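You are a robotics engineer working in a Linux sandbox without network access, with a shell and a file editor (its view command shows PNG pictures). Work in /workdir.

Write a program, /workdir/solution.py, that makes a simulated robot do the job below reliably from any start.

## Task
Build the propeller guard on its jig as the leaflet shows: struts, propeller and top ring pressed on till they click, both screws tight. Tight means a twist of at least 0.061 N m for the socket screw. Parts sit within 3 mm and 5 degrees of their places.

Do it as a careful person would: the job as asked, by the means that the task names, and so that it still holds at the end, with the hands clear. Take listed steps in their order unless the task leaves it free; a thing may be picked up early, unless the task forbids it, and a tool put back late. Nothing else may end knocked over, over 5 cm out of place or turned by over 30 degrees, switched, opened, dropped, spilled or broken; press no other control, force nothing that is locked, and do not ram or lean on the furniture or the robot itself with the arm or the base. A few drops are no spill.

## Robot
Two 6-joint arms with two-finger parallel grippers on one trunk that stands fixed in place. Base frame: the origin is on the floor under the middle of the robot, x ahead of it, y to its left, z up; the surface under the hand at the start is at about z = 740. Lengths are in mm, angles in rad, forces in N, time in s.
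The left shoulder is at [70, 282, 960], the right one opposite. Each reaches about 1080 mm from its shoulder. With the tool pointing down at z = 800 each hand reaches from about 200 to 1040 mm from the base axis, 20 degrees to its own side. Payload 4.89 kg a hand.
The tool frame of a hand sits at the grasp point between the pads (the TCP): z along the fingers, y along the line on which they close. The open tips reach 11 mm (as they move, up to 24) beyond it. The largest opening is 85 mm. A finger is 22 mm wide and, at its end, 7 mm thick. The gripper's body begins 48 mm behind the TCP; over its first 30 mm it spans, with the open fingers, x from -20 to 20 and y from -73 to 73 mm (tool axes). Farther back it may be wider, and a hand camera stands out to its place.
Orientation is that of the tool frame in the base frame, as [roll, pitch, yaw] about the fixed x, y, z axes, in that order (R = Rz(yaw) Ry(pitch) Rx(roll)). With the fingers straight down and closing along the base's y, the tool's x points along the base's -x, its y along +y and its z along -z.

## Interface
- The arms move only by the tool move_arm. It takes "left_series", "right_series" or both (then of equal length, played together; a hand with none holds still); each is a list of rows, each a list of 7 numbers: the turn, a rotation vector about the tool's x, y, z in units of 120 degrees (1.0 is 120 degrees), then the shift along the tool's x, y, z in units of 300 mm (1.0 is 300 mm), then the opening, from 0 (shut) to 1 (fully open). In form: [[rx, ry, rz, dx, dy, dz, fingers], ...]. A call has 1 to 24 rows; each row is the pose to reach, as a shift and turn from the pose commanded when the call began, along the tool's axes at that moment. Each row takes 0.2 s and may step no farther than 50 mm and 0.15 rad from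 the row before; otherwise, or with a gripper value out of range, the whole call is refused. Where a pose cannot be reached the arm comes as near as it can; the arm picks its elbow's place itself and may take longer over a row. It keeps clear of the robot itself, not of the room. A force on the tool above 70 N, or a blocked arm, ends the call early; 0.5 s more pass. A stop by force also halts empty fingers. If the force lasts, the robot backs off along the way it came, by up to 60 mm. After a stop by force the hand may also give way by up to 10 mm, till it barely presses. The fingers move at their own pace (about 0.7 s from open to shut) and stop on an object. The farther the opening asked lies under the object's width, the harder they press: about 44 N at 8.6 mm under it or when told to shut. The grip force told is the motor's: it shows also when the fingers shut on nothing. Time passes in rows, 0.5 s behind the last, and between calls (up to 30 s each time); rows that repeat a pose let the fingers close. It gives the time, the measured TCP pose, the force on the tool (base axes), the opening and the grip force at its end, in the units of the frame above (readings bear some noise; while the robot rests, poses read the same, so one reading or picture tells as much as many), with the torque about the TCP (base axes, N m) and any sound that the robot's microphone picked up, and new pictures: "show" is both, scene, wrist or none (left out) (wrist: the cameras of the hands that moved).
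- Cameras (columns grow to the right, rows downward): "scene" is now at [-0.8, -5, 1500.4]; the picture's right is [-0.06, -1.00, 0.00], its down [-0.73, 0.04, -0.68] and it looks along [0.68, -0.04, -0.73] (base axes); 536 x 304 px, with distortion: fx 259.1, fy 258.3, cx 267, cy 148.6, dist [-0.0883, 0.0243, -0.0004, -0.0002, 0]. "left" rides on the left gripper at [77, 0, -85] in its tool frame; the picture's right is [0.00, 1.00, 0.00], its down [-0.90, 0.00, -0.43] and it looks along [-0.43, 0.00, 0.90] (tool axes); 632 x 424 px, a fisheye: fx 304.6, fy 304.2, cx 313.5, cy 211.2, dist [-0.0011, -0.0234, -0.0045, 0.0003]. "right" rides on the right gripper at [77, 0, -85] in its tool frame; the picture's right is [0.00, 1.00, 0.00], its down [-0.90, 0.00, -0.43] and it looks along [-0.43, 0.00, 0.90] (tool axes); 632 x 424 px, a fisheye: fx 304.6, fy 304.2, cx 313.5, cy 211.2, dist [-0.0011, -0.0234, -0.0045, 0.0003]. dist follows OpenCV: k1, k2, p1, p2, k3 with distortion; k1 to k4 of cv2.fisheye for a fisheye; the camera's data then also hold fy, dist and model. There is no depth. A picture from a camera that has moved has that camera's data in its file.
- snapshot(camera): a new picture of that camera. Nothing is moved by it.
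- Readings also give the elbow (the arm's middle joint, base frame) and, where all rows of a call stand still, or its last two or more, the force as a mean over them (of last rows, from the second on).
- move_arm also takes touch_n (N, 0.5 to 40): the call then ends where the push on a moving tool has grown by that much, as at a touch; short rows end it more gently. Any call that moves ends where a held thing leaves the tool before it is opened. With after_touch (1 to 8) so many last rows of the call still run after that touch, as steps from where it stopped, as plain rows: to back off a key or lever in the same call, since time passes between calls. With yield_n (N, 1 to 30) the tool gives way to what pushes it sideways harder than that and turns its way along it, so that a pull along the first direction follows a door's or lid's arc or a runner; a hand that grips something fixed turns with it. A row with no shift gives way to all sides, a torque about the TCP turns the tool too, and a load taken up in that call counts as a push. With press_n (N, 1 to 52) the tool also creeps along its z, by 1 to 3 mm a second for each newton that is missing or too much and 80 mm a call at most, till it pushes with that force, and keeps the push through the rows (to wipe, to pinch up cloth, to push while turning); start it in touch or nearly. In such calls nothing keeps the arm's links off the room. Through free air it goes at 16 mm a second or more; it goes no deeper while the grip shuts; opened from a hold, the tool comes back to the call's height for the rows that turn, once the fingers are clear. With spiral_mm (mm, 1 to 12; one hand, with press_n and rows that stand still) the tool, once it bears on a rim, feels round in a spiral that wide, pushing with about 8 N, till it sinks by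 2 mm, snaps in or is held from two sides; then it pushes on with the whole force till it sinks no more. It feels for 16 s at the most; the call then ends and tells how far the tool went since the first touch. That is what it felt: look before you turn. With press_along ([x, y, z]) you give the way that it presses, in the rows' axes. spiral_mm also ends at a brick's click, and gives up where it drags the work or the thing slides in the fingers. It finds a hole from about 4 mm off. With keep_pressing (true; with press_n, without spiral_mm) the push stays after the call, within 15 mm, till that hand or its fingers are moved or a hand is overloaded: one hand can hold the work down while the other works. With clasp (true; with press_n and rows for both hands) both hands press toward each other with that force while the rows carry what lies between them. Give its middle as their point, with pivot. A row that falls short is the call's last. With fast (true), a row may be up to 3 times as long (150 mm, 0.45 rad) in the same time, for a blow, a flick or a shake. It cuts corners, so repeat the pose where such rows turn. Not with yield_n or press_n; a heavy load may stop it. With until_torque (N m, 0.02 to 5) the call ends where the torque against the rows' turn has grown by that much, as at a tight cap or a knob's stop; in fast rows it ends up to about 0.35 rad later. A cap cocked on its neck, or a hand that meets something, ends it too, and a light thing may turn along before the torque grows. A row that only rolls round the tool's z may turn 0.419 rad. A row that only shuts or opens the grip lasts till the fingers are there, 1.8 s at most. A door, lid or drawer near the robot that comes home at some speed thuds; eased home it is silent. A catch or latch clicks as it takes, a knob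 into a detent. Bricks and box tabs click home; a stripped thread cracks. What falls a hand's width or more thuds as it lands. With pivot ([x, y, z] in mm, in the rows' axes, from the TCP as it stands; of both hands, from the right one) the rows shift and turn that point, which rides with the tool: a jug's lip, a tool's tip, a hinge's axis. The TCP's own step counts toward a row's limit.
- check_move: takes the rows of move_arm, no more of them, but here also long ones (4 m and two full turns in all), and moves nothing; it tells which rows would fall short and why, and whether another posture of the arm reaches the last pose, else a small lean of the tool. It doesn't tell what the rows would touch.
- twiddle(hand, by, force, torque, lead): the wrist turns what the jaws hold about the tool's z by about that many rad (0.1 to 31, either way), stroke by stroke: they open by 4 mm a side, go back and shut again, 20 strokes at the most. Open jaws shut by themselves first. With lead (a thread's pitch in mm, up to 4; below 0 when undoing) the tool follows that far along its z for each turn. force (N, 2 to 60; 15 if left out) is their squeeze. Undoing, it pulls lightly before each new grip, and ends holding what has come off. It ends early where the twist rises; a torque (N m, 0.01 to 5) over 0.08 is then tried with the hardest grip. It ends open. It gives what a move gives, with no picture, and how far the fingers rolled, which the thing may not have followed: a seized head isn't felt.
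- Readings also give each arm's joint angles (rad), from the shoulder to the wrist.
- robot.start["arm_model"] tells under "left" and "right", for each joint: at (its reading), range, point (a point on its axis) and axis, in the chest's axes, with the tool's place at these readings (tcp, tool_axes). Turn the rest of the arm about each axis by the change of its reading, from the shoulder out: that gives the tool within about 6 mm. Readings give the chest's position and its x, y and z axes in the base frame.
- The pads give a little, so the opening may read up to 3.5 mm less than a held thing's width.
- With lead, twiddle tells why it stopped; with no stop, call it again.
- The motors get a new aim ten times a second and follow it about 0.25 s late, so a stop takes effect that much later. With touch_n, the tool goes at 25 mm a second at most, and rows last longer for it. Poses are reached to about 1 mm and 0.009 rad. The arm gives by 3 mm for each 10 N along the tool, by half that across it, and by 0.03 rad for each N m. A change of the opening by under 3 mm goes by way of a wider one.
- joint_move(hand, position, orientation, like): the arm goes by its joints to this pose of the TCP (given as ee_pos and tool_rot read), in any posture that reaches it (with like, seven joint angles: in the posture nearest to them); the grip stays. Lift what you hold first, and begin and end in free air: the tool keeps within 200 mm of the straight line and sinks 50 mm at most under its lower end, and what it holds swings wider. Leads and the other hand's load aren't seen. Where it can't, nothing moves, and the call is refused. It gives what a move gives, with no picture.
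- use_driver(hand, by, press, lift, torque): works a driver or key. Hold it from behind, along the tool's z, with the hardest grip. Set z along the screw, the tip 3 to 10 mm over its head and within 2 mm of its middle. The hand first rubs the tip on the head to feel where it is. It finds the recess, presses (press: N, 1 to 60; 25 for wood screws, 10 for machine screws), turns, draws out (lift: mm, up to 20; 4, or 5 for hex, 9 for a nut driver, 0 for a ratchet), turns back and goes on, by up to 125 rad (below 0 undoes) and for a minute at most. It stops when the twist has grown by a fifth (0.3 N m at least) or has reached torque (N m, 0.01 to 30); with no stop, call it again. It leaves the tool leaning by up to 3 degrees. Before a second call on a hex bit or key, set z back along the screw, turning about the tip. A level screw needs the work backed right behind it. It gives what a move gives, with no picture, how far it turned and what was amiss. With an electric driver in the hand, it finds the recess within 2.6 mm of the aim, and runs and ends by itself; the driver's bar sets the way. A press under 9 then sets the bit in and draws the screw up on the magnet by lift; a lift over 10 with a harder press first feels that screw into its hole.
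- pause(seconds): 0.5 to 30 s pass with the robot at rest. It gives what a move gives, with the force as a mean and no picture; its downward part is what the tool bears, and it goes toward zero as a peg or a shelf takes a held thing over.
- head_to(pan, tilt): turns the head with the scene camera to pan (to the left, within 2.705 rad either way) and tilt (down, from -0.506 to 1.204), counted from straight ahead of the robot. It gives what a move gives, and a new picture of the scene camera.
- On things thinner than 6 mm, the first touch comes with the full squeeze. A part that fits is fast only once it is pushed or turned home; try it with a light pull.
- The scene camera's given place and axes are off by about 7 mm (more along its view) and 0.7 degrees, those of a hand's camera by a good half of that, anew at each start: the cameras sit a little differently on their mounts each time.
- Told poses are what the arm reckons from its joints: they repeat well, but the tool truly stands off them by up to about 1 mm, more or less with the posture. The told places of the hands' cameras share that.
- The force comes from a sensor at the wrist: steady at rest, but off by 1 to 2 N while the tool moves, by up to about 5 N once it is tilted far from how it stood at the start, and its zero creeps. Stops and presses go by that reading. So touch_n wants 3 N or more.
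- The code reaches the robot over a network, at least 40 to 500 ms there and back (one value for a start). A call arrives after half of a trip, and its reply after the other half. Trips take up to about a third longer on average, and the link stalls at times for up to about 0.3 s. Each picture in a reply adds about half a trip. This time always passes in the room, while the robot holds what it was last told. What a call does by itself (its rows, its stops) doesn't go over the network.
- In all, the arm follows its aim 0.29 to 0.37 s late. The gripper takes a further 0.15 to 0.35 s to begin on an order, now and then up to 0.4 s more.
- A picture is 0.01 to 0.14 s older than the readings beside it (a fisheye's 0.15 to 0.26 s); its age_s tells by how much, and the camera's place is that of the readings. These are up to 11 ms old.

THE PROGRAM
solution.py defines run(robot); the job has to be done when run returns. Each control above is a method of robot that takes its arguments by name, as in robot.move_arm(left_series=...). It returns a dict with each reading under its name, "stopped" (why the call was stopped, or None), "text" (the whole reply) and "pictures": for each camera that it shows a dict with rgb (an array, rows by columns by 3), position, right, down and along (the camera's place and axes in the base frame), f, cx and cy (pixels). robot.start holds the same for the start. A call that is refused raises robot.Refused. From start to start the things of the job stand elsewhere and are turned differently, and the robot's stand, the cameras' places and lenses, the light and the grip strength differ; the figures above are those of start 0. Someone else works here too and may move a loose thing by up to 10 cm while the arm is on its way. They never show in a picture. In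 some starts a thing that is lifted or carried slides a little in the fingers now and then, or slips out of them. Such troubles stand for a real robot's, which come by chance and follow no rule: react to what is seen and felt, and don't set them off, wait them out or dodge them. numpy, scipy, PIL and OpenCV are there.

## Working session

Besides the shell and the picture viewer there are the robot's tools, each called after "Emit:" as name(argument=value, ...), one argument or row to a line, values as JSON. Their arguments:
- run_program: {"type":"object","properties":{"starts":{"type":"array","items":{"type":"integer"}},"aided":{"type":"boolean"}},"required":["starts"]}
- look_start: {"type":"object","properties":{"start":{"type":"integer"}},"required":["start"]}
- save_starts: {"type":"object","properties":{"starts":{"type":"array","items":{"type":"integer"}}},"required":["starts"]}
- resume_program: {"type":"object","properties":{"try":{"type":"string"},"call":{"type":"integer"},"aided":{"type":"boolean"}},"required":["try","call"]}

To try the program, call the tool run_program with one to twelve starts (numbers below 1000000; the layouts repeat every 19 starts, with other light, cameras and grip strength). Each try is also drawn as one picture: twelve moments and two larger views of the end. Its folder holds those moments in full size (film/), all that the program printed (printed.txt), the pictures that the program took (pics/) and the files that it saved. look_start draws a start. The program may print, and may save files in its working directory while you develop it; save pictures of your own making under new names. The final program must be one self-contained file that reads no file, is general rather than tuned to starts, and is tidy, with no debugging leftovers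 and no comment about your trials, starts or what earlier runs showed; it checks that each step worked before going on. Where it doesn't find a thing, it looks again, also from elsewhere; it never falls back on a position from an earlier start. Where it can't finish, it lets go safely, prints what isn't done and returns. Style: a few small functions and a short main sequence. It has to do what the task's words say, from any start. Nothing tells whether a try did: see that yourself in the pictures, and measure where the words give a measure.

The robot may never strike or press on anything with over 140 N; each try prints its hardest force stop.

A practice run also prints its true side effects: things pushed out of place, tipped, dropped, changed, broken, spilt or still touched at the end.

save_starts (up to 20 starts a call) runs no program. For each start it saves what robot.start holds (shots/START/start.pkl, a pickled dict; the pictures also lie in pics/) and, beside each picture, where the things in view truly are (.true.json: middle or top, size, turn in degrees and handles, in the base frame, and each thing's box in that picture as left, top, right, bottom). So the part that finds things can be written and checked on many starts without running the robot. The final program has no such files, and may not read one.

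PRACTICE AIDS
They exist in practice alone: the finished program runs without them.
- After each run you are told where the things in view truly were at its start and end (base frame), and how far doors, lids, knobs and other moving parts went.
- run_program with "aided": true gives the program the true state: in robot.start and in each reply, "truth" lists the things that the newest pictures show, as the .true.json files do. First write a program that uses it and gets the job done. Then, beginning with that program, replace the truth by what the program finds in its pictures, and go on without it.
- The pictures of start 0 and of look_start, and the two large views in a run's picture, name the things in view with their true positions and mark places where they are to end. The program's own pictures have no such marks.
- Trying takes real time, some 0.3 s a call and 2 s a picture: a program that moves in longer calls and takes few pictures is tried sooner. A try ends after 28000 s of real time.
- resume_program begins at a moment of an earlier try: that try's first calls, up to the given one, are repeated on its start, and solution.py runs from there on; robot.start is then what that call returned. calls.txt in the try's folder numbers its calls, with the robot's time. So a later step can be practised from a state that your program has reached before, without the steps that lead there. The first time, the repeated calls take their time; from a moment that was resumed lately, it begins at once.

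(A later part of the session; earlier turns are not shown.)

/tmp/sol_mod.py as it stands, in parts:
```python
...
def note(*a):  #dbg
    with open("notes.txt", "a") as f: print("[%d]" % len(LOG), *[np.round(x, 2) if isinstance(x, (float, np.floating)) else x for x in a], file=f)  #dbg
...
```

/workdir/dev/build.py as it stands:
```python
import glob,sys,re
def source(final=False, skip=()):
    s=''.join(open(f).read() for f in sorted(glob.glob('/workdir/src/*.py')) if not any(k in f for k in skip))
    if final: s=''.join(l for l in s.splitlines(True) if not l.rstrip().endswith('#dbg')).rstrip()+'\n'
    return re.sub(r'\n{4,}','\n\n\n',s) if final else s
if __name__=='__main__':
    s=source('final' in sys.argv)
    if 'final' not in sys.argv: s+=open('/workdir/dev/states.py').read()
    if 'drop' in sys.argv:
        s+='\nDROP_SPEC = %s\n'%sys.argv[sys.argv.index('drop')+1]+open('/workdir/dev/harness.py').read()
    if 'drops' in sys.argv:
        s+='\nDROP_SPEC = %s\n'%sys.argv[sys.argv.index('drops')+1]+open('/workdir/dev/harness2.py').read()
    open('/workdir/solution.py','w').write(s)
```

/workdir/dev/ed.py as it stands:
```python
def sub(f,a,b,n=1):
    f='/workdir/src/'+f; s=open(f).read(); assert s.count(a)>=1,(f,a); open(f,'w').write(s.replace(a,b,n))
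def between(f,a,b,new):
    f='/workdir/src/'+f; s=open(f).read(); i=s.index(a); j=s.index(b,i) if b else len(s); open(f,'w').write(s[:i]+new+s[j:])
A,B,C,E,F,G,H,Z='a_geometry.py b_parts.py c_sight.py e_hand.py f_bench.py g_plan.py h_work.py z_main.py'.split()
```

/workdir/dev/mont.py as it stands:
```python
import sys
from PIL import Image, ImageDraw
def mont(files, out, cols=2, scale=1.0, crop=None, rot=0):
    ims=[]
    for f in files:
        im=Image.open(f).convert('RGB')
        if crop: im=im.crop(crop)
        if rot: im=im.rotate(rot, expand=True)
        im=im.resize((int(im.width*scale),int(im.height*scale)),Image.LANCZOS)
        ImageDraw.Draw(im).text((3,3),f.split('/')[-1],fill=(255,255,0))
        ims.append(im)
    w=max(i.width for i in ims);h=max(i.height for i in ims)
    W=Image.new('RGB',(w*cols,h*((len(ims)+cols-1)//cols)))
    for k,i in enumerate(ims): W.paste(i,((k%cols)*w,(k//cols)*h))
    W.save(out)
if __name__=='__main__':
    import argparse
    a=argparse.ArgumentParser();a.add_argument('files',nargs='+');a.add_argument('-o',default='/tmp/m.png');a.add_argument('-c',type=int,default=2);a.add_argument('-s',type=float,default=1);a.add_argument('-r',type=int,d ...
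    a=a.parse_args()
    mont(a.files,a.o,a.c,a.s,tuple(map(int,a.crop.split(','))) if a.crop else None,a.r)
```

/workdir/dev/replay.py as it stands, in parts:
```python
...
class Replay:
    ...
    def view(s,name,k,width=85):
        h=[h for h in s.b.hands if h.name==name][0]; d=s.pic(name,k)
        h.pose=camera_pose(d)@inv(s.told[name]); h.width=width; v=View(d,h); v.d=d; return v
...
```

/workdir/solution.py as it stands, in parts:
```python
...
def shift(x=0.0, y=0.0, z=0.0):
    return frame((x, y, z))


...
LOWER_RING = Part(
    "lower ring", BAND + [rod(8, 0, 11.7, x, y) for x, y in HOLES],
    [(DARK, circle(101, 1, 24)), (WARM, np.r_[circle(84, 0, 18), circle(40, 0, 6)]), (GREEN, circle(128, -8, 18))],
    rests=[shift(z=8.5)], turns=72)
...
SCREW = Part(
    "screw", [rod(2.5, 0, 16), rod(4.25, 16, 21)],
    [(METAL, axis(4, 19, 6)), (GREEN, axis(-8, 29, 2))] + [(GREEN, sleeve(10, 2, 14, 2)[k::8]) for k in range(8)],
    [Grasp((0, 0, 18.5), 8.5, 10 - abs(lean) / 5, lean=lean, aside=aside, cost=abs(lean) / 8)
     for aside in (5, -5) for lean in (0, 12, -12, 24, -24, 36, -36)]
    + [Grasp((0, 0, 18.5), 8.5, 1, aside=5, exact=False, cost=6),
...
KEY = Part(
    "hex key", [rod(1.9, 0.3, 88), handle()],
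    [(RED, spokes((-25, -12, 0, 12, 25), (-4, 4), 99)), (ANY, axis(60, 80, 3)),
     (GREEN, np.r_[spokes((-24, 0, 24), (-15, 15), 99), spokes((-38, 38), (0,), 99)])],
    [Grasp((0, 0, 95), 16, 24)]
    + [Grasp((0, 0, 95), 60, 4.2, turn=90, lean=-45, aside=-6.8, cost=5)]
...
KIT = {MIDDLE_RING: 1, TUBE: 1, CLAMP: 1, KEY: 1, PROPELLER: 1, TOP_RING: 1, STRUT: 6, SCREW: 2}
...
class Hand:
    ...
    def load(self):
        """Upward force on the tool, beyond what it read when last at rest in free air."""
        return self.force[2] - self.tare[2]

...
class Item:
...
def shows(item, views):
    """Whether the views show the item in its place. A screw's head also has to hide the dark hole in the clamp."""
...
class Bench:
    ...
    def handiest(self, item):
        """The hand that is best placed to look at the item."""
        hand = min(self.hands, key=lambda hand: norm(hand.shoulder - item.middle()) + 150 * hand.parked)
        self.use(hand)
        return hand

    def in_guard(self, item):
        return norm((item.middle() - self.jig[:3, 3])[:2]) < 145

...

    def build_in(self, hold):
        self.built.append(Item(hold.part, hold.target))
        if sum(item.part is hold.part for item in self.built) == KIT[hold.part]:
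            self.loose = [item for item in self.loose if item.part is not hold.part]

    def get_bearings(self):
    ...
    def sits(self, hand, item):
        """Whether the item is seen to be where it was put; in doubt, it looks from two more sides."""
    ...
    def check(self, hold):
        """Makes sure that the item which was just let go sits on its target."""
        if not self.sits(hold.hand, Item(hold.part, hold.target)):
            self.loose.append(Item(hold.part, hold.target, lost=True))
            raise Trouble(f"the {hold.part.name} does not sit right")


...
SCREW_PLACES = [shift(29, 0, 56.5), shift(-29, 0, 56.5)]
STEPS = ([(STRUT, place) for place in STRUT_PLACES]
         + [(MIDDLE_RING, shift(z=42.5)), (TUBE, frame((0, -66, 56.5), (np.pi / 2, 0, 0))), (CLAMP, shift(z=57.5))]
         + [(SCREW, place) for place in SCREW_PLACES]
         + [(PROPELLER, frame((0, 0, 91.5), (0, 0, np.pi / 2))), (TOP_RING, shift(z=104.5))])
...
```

```bash
cd /workdir/runs/061_start1099/pics; python - <<'E'
import json,glob,numpy as np
fs=sorted(glob.glob('*_right.json')+glob.glob('*_left.json'))
out=[]
for f in fs:
    d=json.load(open(f)); k=int(f[:3])
    if 330<k<640: out.append('%s%s(%d,%d,%d)'%(f[:3],f[4],*d['position']))
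print(' '.join(out))
E
grep -n "def persist" -B14 -A32 /workdir/solution.py | sed -n 1,48p
```

```text
340r(714,-279,1028) 341r(702,-159,1028) 344r(806,-157,1050) 346r(816,-261,1050) 350r(591,-316,888) 368r(689,-449,993) 370r(708,-331,993) 372r(702,-99,988) 373r(726,-218,989) 376r(689,-450,993) 377r(709,-331,994) 380r(746,-302,882) 391r(763,-124,932) 399r(708,-161,990) 400r(720,-280,989) 403r(497,-612,993) 404r(562,-510,993) 408r(533,-520,901) 418r(707,-204,946) 426r(726,-219,989) 427r(704,-99,990) 431r(793,-47,993) 432r(749,64,994) 435r(807,100,881) 445r(721,-131,967) 452r(755,-218,997) 453r(733,-100,997) 457r(837,-89,1020) 459r(856,-191,1020) 461r(726,-218,989) 462r(703,-100,990) 465r(701,-31,994) 466r(649,76,994) 470r(759,-28,882) 480r(870,-171,967) 483r(870,-172,940) 486r(870,-172,967) 490r(869,-171,940) 493r(870,-171,968) 496r(872,-172,939) 499r(870,-171,968) 502r(871,-170,937) 505r(870,-171,968) 508r(870,-172,936) 512r(869,-172,969) 515r(870,-173,937) 535r(702,-32,998) 536r(650,76,998) 539r(748,113,1020) 541r(793,19,1020) 545r(706,46,901) 565r(664,-424,993) 566r(680,-305,993) 569r(650,-390,882) 579r(721,-169,968) 582r(720,-169,942) 587r(721,-169,967) 590r(722,-169,937) 593r(721,-169,967) 596r(721,-169,934) 599r(722,-169,969) 602r(720,-168,937) 606r(723,-169,968) 609r(720,-170,936) 612r(721,-169,968) 615r(719,-170,937) 634r(662,-424,998) 635r(678,-305,998) 639r(781,-326,1020)
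1526-    raise Hopeless(f"no {part.name} can be found and taken")
1527-
1528-
1529-def clear_guard(bench):
1530-    """After a fall: finds the part, gets it out of the guard, and sees whether the parts there still sit."""
1531-    for item in [item for item in bench.loose if item.lost]:
1532-        found = bench.inspect(bench.handiest(item), item) and len(bench.built) > 6
1533-        for _ in range(TRIES):
1534-            found = found and bench.in_guard(item) and move_aside(bench, item)
1535-    while bench.last_is_loose() and not bench.sits(bench.handiest(bench.built[-1]), bench.built[-1]):
1536-        bench.loose.append(bench.built.pop())
1537-        bench.loose[-1].lost = True
1538-
1539-
1540:def persist(bench, step, *arguments):
1541-    """Does a step, and does it anew after a mishap."""
1542-    for attempt in range(TRIES):
1543-        try:
1544-            if attempt:
1545-                recover(bench)
1546-            if any(item.lost for item in bench.loose):
1547-                clear_guard(bench)
1548-            return step(bench, *arguments)
1549-        except (Trouble, bench.robot.Refused) as trouble:
1550-            print("Trying again:", trouble)
1551-    raise Hopeless("too many mishaps")
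1552-
1553-
1554-def fit(bench, count):
1555-    """Fits the parts in their order till so many are in, and checks each by its click or by sight."""
1556-    while len(bench.built) <= count:
1557-        part, place = STEPS[len(bench.built) - 1]
1558-        hold = fetch(bench, part, bench.jig @ place)
1559-        try:
1560-            hold.seat()
1561-        finally:
1562-            if hold.clicked():
1563-                hold.hand.hold = None
1564-                bench.build_in(hold)
1565-        if not hold.clicked():
1566-            bench.check(hold)
1567-            bench.build_in(hold)
1568-
1569-
1570-def make_room(bench):
1571-    """Moves the parts aside that could hardly be taken any more once those before them are built in."""
1572-    for item in [item for item in bench.loose if item.part is not KEY and norm(item.middle() - bench.jig[:3, 3]) < 260]:
```

```bash
cd /workdir/runs/061_start1099/pics && python /workdir/dev/mont.py 445_right.png 452_right.png 453_right.png 457_right.png 461_right.png 462_right.png 480_right.png 483_right.png -c 4 -s 1.1 --crop 160,60,470,380; cp /tmp/m.png /tmp/m1.png; cd /workdir/dev; python build.py >/dev/null; cat > /tmp/x.py <<'E'
from replay import *
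E
python build.py final
```

```text
(no output)
```

Emit:
save_starts(
  starts=[1099],
)

```text
shots/1099: start.pkl, pics/000_scene.true.json, pics/000_right.true.json, pics/000_left.true.json
```

View /tmp/m1.png

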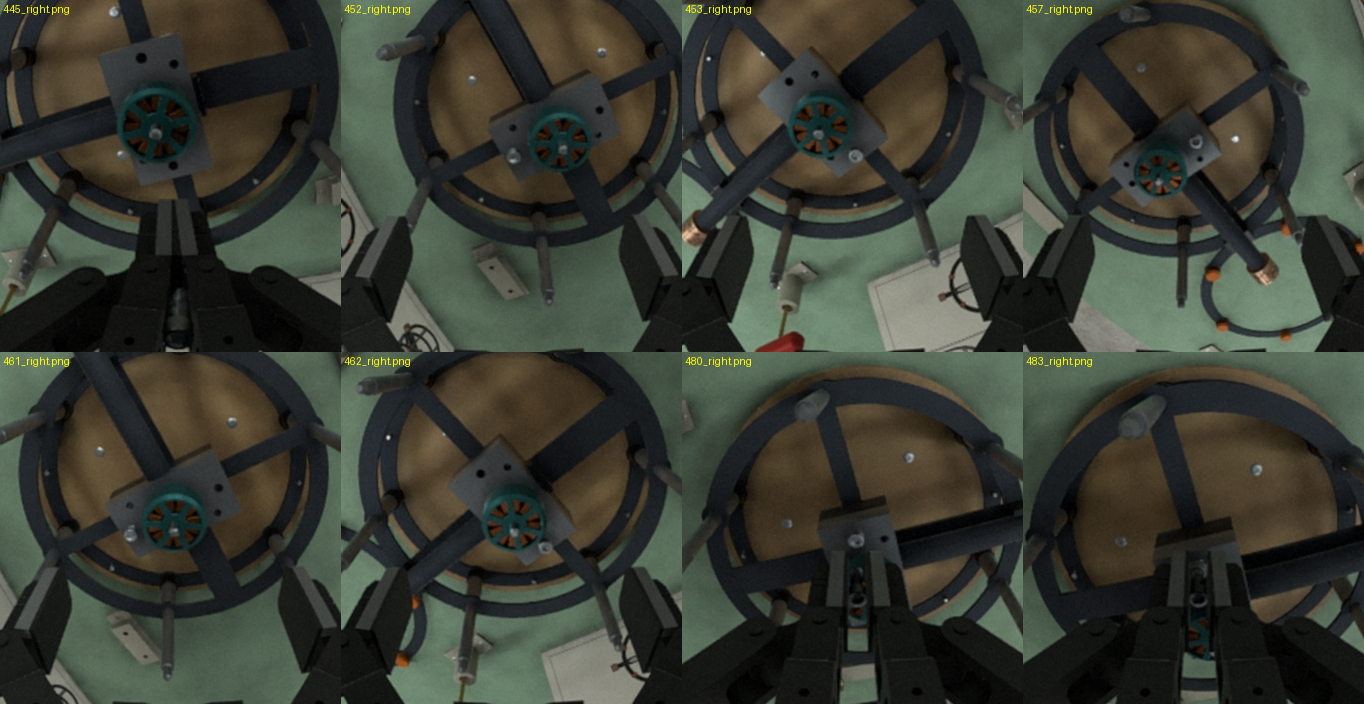

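```bash
cd /workdir/dev && cat > /tmp/e.py <<'E'
from ed import *
sub(F,'''    def build_in(self, hold):
        self.built.append(Item(hold.part, hold.target))
        if sum(item.part is hold.part for item in self.built) == KIT[hold.part]:
            self.loose = [item for item in self.loose if item.part is not hold.part]
''','''    def build_in(self, part, pose):
        self.built.append(Item(part, pose))
        if sum(item.part is part for item in self.built) == KIT[part]:
            self.loose = [item for item in self.loose if item.part is not part]
''')
sub(H,'''                hold.hand.hold = None
                bench.build_in(hold)
''','''                hold.hand.hold = None
                bench.build_in(part, hold.target)
''')
sub(H,'''            bench.check(hold)
            bench.build_in(hold)
''','''            bench.check(hold)
            bench.build_in(part, hold.target)
''')
sub(H,'''def clear_guard(bench):
    """After a fall: finds the part, gets it out of the guard, and sees whether the parts there still sit."""
''','''def check_holes(bench):
    """A screw that was lost over the guard may have dropped into the hole that it was meant for."""
    lost = [item for item in bench.loose if item.lost and item.part is SCREW and bench.in_guard(item)]
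    part, place = STEPS[min(len(bench.built), len(STEPS)) - 1]
    if lost and part is SCREW and bench.sits(bench.handiest(lost[0]), Item(SCREW, bench.jig @ place)):
        bench.loose.remove(lost[0])
        bench.build_in(SCREW, bench.jig @ place)


def clear_guard(bench):
    """After a fall: finds the part, gets it out of the guard, and sees whether the parts there still sit."""
    check_holes(bench)
''')
E
python - < /tmp/e.py; grep -n "build_in" ../src/*.py; python build.py >/dev/null; cat > /tmp/x.py <<'E'
from replay import *
S_=__import__('sol_mod')
R=Replay('059_start1093') if 0 else Replay('061_start1099'); b=R.b
b.take_stock=lambda a: b.loose.append(Item(KEY,np.eye(4))); b.map_heights=lambda a:None
b.get_bearings()
for ks in ((426,427),(452,453),(461,462),(457,459)):
    vs=[R.view('right',k) for k in ks]
    print(ks,[bool(shows(Item(SCREW,b.jig@p),vs)) for p in SCREW_PLACES])
b.built=[Item(LOWER_RING,b.jig)]+[Item(p,b.jig@q) for p,q in STEPS[:9]]
b.loose=[Item(SCREW,shift(z=30)@b.jig@SCREW_PLACES[0],lost=True),Item(SCREW,shift(700,0,740))]
R.queue['right']=[452,453]; R.queue['left']=[]
b.hands[0].parked=True
check_holes(b); print([i.part.name for i in b.built[-2:]],len(b.loose))
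E
time python - < /tmp/x.py; python build.py final; cd ..; awk 'length>120' solution.py; grep -c "dbg\|note(" solution.py; python -c "import solution"
```

```text
../src/f_bench.py:148:    def build_in(self, part, pose):
../src/h_work.py:255:        bench.build_in(SCREW, bench.jig @ place)
../src/h_work.py:295:                bench.build_in(part, hold.target)
../src/h_work.py:298:            bench.build_in(part, hold.target)
(426, 427) [False, False]
(452, 453) [True, False]
(461, 462) [True, False]
(457, 459) [True, True]
['motor clamp', 'screw'] 1
0
real	0m3.733s
user	0m3.628s
sys	0m0.232s
```

```bash
cd /workdir && cp solution.py dev/final_g.py; diff dev/final_f.py solution.py | head -50
```

```text
972,975c972,975
<     def build_in(self, hold):
<         self.built.append(Item(hold.part, hold.target))
<         if sum(item.part is hold.part for item in self.built) == KIT[hold.part]:
<             self.loose = [item for item in self.loose if item.part is not hold.part]
---
>     def build_in(self, part, pose):
>         self.built.append(Item(part, pose))
>         if sum(item.part is part for item in self.built) == KIT[part]:
>             self.loose = [item for item in self.loose if item.part is not part]
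1528a1529,1537
> def check_holes(bench):
>     """A screw that was lost over the guard may have dropped into the hole that it was meant for."""
>     lost = [item for item in bench.loose if item.lost and item.part is SCREW and bench.in_guard(item)]
>     part, place = STEPS[min(len(bench.built), len(STEPS)) - 1]
>     if lost and part is SCREW and bench.sits(bench.handiest(lost[0]), Item(SCREW, bench.jig @ place)):
>         bench.loose.remove(lost[0])
>         bench.build_in(SCREW, bench.jig @ place)
> 
> 
1530a1540
>     check_holes(bench)
1564c1574
<                 bench.build_in(hold)
---
>                 bench.build_in(part, hold.target)
1567c1577
<             bench.build_in(hold)
---
>             bench.build_in(part, hold.target)
```

Emit:
run_program(
  starts=[1101,1102,1103],
)

```text
start 1101: the program ran to its end; ended at 807 s after 313 calls; force stops 0; side effects: none; picture: runs/063_start1101/film.png
truly, at the start (base frame, mm): spoked middle ring middle [779.0, 255.0, 751.0], turned -92.0 degrees; carbon arm tube middle [549.0, 23.0, 750.0], turned 75.0 degrees; motor clamp middle [674.0, -214.0, 761.0], turned -132.0 degrees; guard strut middle [593.0, 358.0, 802.0], turned -90.0 degrees; guard strut middle [593.0, 312.0, 802.0], turned -90.0 degrees; guard strut middle [593.0, 267.0, 802.0], turned -90.0 degrees; guard strut middle [593.0, 222.0, 802.0], turned -90.0 degrees; guard strut middle [593.0, 177.0, 802.0], turned -90.0 degrees; guard strut middle [593.0, 132.0, 802.0], turned -90.0 degrees; socket screw middle [915.0, -137.0, 750.0], turned 160.0 degrees; white propeller middle [775.0, -446.0, 748.0], turned -53.0 degrees; top guard ring middle [773.0, -411.0, 747.0], turned 1.0 degrees; red hex key middle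 [885.0, -222.0, 797.0], turned -90.0 degrees; lower guard ring middle [763.0, -50.0, 754.0], turned -90.0 degrees
truly, at the end (base frame, mm): spoked middle ring middle [777.0, 169.0, 758.0], turned -91.0 degrees; carbon arm tube middle [549.0, 23.0, 750.0], turned 75.0 degrees; motor clamp middle [674.0, -214.0, 761.0], turned -132.0 degrees; guard strut middle [712.0, 37.0, 807.0], turned -115.0 degrees; guard strut middle [813.0, 38.0, 807.0], turned -113.0 degrees; guard strut middle [662.0, -50.0, 807.0], turned -121.0 degrees; guard strut middle [864.0, -50.0, 807.0], turned -115.0 degrees; guard strut middle [713.0, -138.0, 807.0], turned -124.0 degrees; guard strut middle [814.0, -137.0, 807.0], turned -116.0 degrees; socket screw middle [653.0, -297.0, 750.0], turned 26.0 degrees; socket screw middle [915.0, -137.0, 750.0], turned 160.0 degrees; white propeller middle [775.0, -446.0, 748.0], turned -53.0 degrees; top guard ring middle [773.0, -411.0, 747.0], turned 1.0 degrees
Trying again: stopped in row 7 (left hand): the held thing left the tool; the commanded pose is now the measured one
Giving up, as no middle ring can be found and taken. Not done: fit the middle ring, fit the tube, fit the motor clamp, fit the screw, fit the screw, tighten the screw, tighten the screw, put the key back, fit the propeller, fit the top ring, press the top ring on

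start 1102: the program ran to its end; ended at 2226 s after 774 calls; force stops 0; side effects: none; picture: runs/063_start1102/film.png
truly, at the start (base frame, mm): spoked middle ring middle [789.0, 328.0, 751.0], turned -94.0 degrees; carbon arm tube middle [587.0, 20.0, 760.0], turned -90.0 degrees; motor clamp middle [585.0, -216.0, 761.0], turned -101.0 degrees; guard strut middle [593.0, 408.0, 802.0], turned -90.0 degrees; guard strut middle [593.0, 362.0, 802.0], turned -90.0 degrees; guard strut middle [593.0, 317.0, 802.0], turned -90.0 degrees; guard strut middle [593.0, 272.0, 802.0], turned -90.0 degrees; guard strut middle [593.0, 227.0, 802.0], turned -90.0 degrees; guard strut middle [593.0, 182.0, 802.0], turned -90.0 degrees; socket screw middle [825.0, -149.0, 750.0], turned -173.0 degrees; socket screw middle [777.0, 171.0, 750.0], turned 120.0 degrees; white propeller middle [850.0, -388.0, 755.0], turned 113.0 degrees; top guard ring middle [790.0, -344.0, 747.0], turned -81.0 degrees; red hex key middle [885.0, -172.0, 797.0], turned -90.0 degrees; lower guard ring middle [763.0, 0.0, 754.0], turned -90.0 degrees
truly, at the end (base frame, mm): spoked middle ring middle [764.0, 1.0, 802.0], turned -90.0 degrees; carbon arm tube middle [763.0, -65.0, 805.0], turned -90.0 degrees; motor clamp middle [764.0, 0.0, 827.0], turned -90.0 degrees; guard strut middle [713.0, 88.0, 807.0], turned -125.0 degrees; guard strut middle [814.0, 88.0, 807.0], turned -117.0 degrees; guard strut middle [662.0, 0.0, 807.0], turned -110.0 degrees; guard strut middle [864.0, 0.0, 807.0], turned -108.0 degrees; guard strut middle [713.0, -87.0, 807.0], turned -115.0 degrees; guard strut middle [814.0, -87.0, 807.0], turned -110.0 degrees; socket screw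 middle [793.0, 1.0, 812.0], turned -157.0 degrees; socket screw middle [735.0, 1.0, 812.0], turned 65.0 degrees; white propeller middle [764.0, 0.0, 848.0], turned -90.0 degrees; top guard ring middle [763.0, 0.0, 859.0], turned -30.0 degrees
Trying again: stopped in row 1 (left hand): the held thing left the tool; the commanded pose is now the measured one
Trying again: the tube does not go in

start 1103: the program ran to its end; ended at 3062 s after 984 calls; force stops 0; side effects: none; picture: runs/063_start1103/film.png
truly, at the start (base frame, mm): spoked middle ring middle [719.0, 375.0, 751.0], turned 72.0 degrees; carbon arm tube middle [537.0, 70.0, 760.0], turned -90.0 degrees; motor clamp middle [532.0, -90.0, 761.0], turned 148.0 degrees; guard strut middle [543.0, 458.0, 802.0], turned -90.0 degrees; guard strut middle [543.0, 412.0, 802.0], turned -90.0 degrees; guard strut middle [543.0, 367.0, 802.0], turned -90.0 degrees; guard strut middle [543.0, 322.0, 802.0], turned -90.0 degrees; guard strut middle [543.0, 277.0, 802.0], turned -90.0 degrees; guard strut middle [543.0, 232.0, 802.0], turned -90.0 degrees; socket screw middle [878.0, 228.0, 750.0], turned 98.0 degrees; socket screw middle [756.0, 183.0, 750.0], turned 48.0 degrees; white propeller middle [576.0, -294.0, 748.0], turned 74.0 degrees; top guard ring middle [708.0, -313.0, 747.0], turned -116.0 degrees; red hex key middle [835.0, -122.0, 797.0], turned -90.0 degrees; lower guard ring middle [713.0, 50.0, 754.0], turned -90.0 degrees
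truly, at the end (base frame, mm): spoked middle ring middle [714.0, 51.0, 802.0], turned -90.0 degrees; carbon arm tube middle [713.0, -15.0, 805.0], turned -90.0 degrees; motor clamp middle [713.0, 51.0, 827.0], turned 90.0 degrees; guard strut middle [663.0, 138.0, 807.0], turned -125.0 degrees; guard strut middle [764.0, 138.0, 807.0], turned -122.0 degrees; guard strut middle [612.0, 50.0, 807.0], turned -123.0 degrees; guard strut middle [814.0, 50.0, 807.0], turned -110.0 degrees; guard strut middle [663.0, -37.0, 807.0], turned -123.0 degrees; guard strut middle [764.0, -37.0, 807.0], turned -120.0 degrees; socket screw middle [685.0, 51.0, 812.0], turned 65.0 degrees; socket screw middle [743.0, 51.0, 812.0], turned -58.0 degrees; white propeller middle [713.0, 51.0, 848.0], turned -90.0 degrees; top guard ring middle [713.0, 50.0, 859.0], turned -90.0 degrees
Trying again: stopped in row 5 (right hand): the held thing left the tool; the commanded pose is now the measured one
Trying again: stopped in row 12 (right hand): the held thing left the tool; the commanded pose is now the measured one
```

```bash
cd /workdir; cmp solution.py dev/final_g.py && echo "solution.py is the version last run"; grep -c "dbg\|note(" solution.py
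```

```text
solution.py is the version last run
0
```

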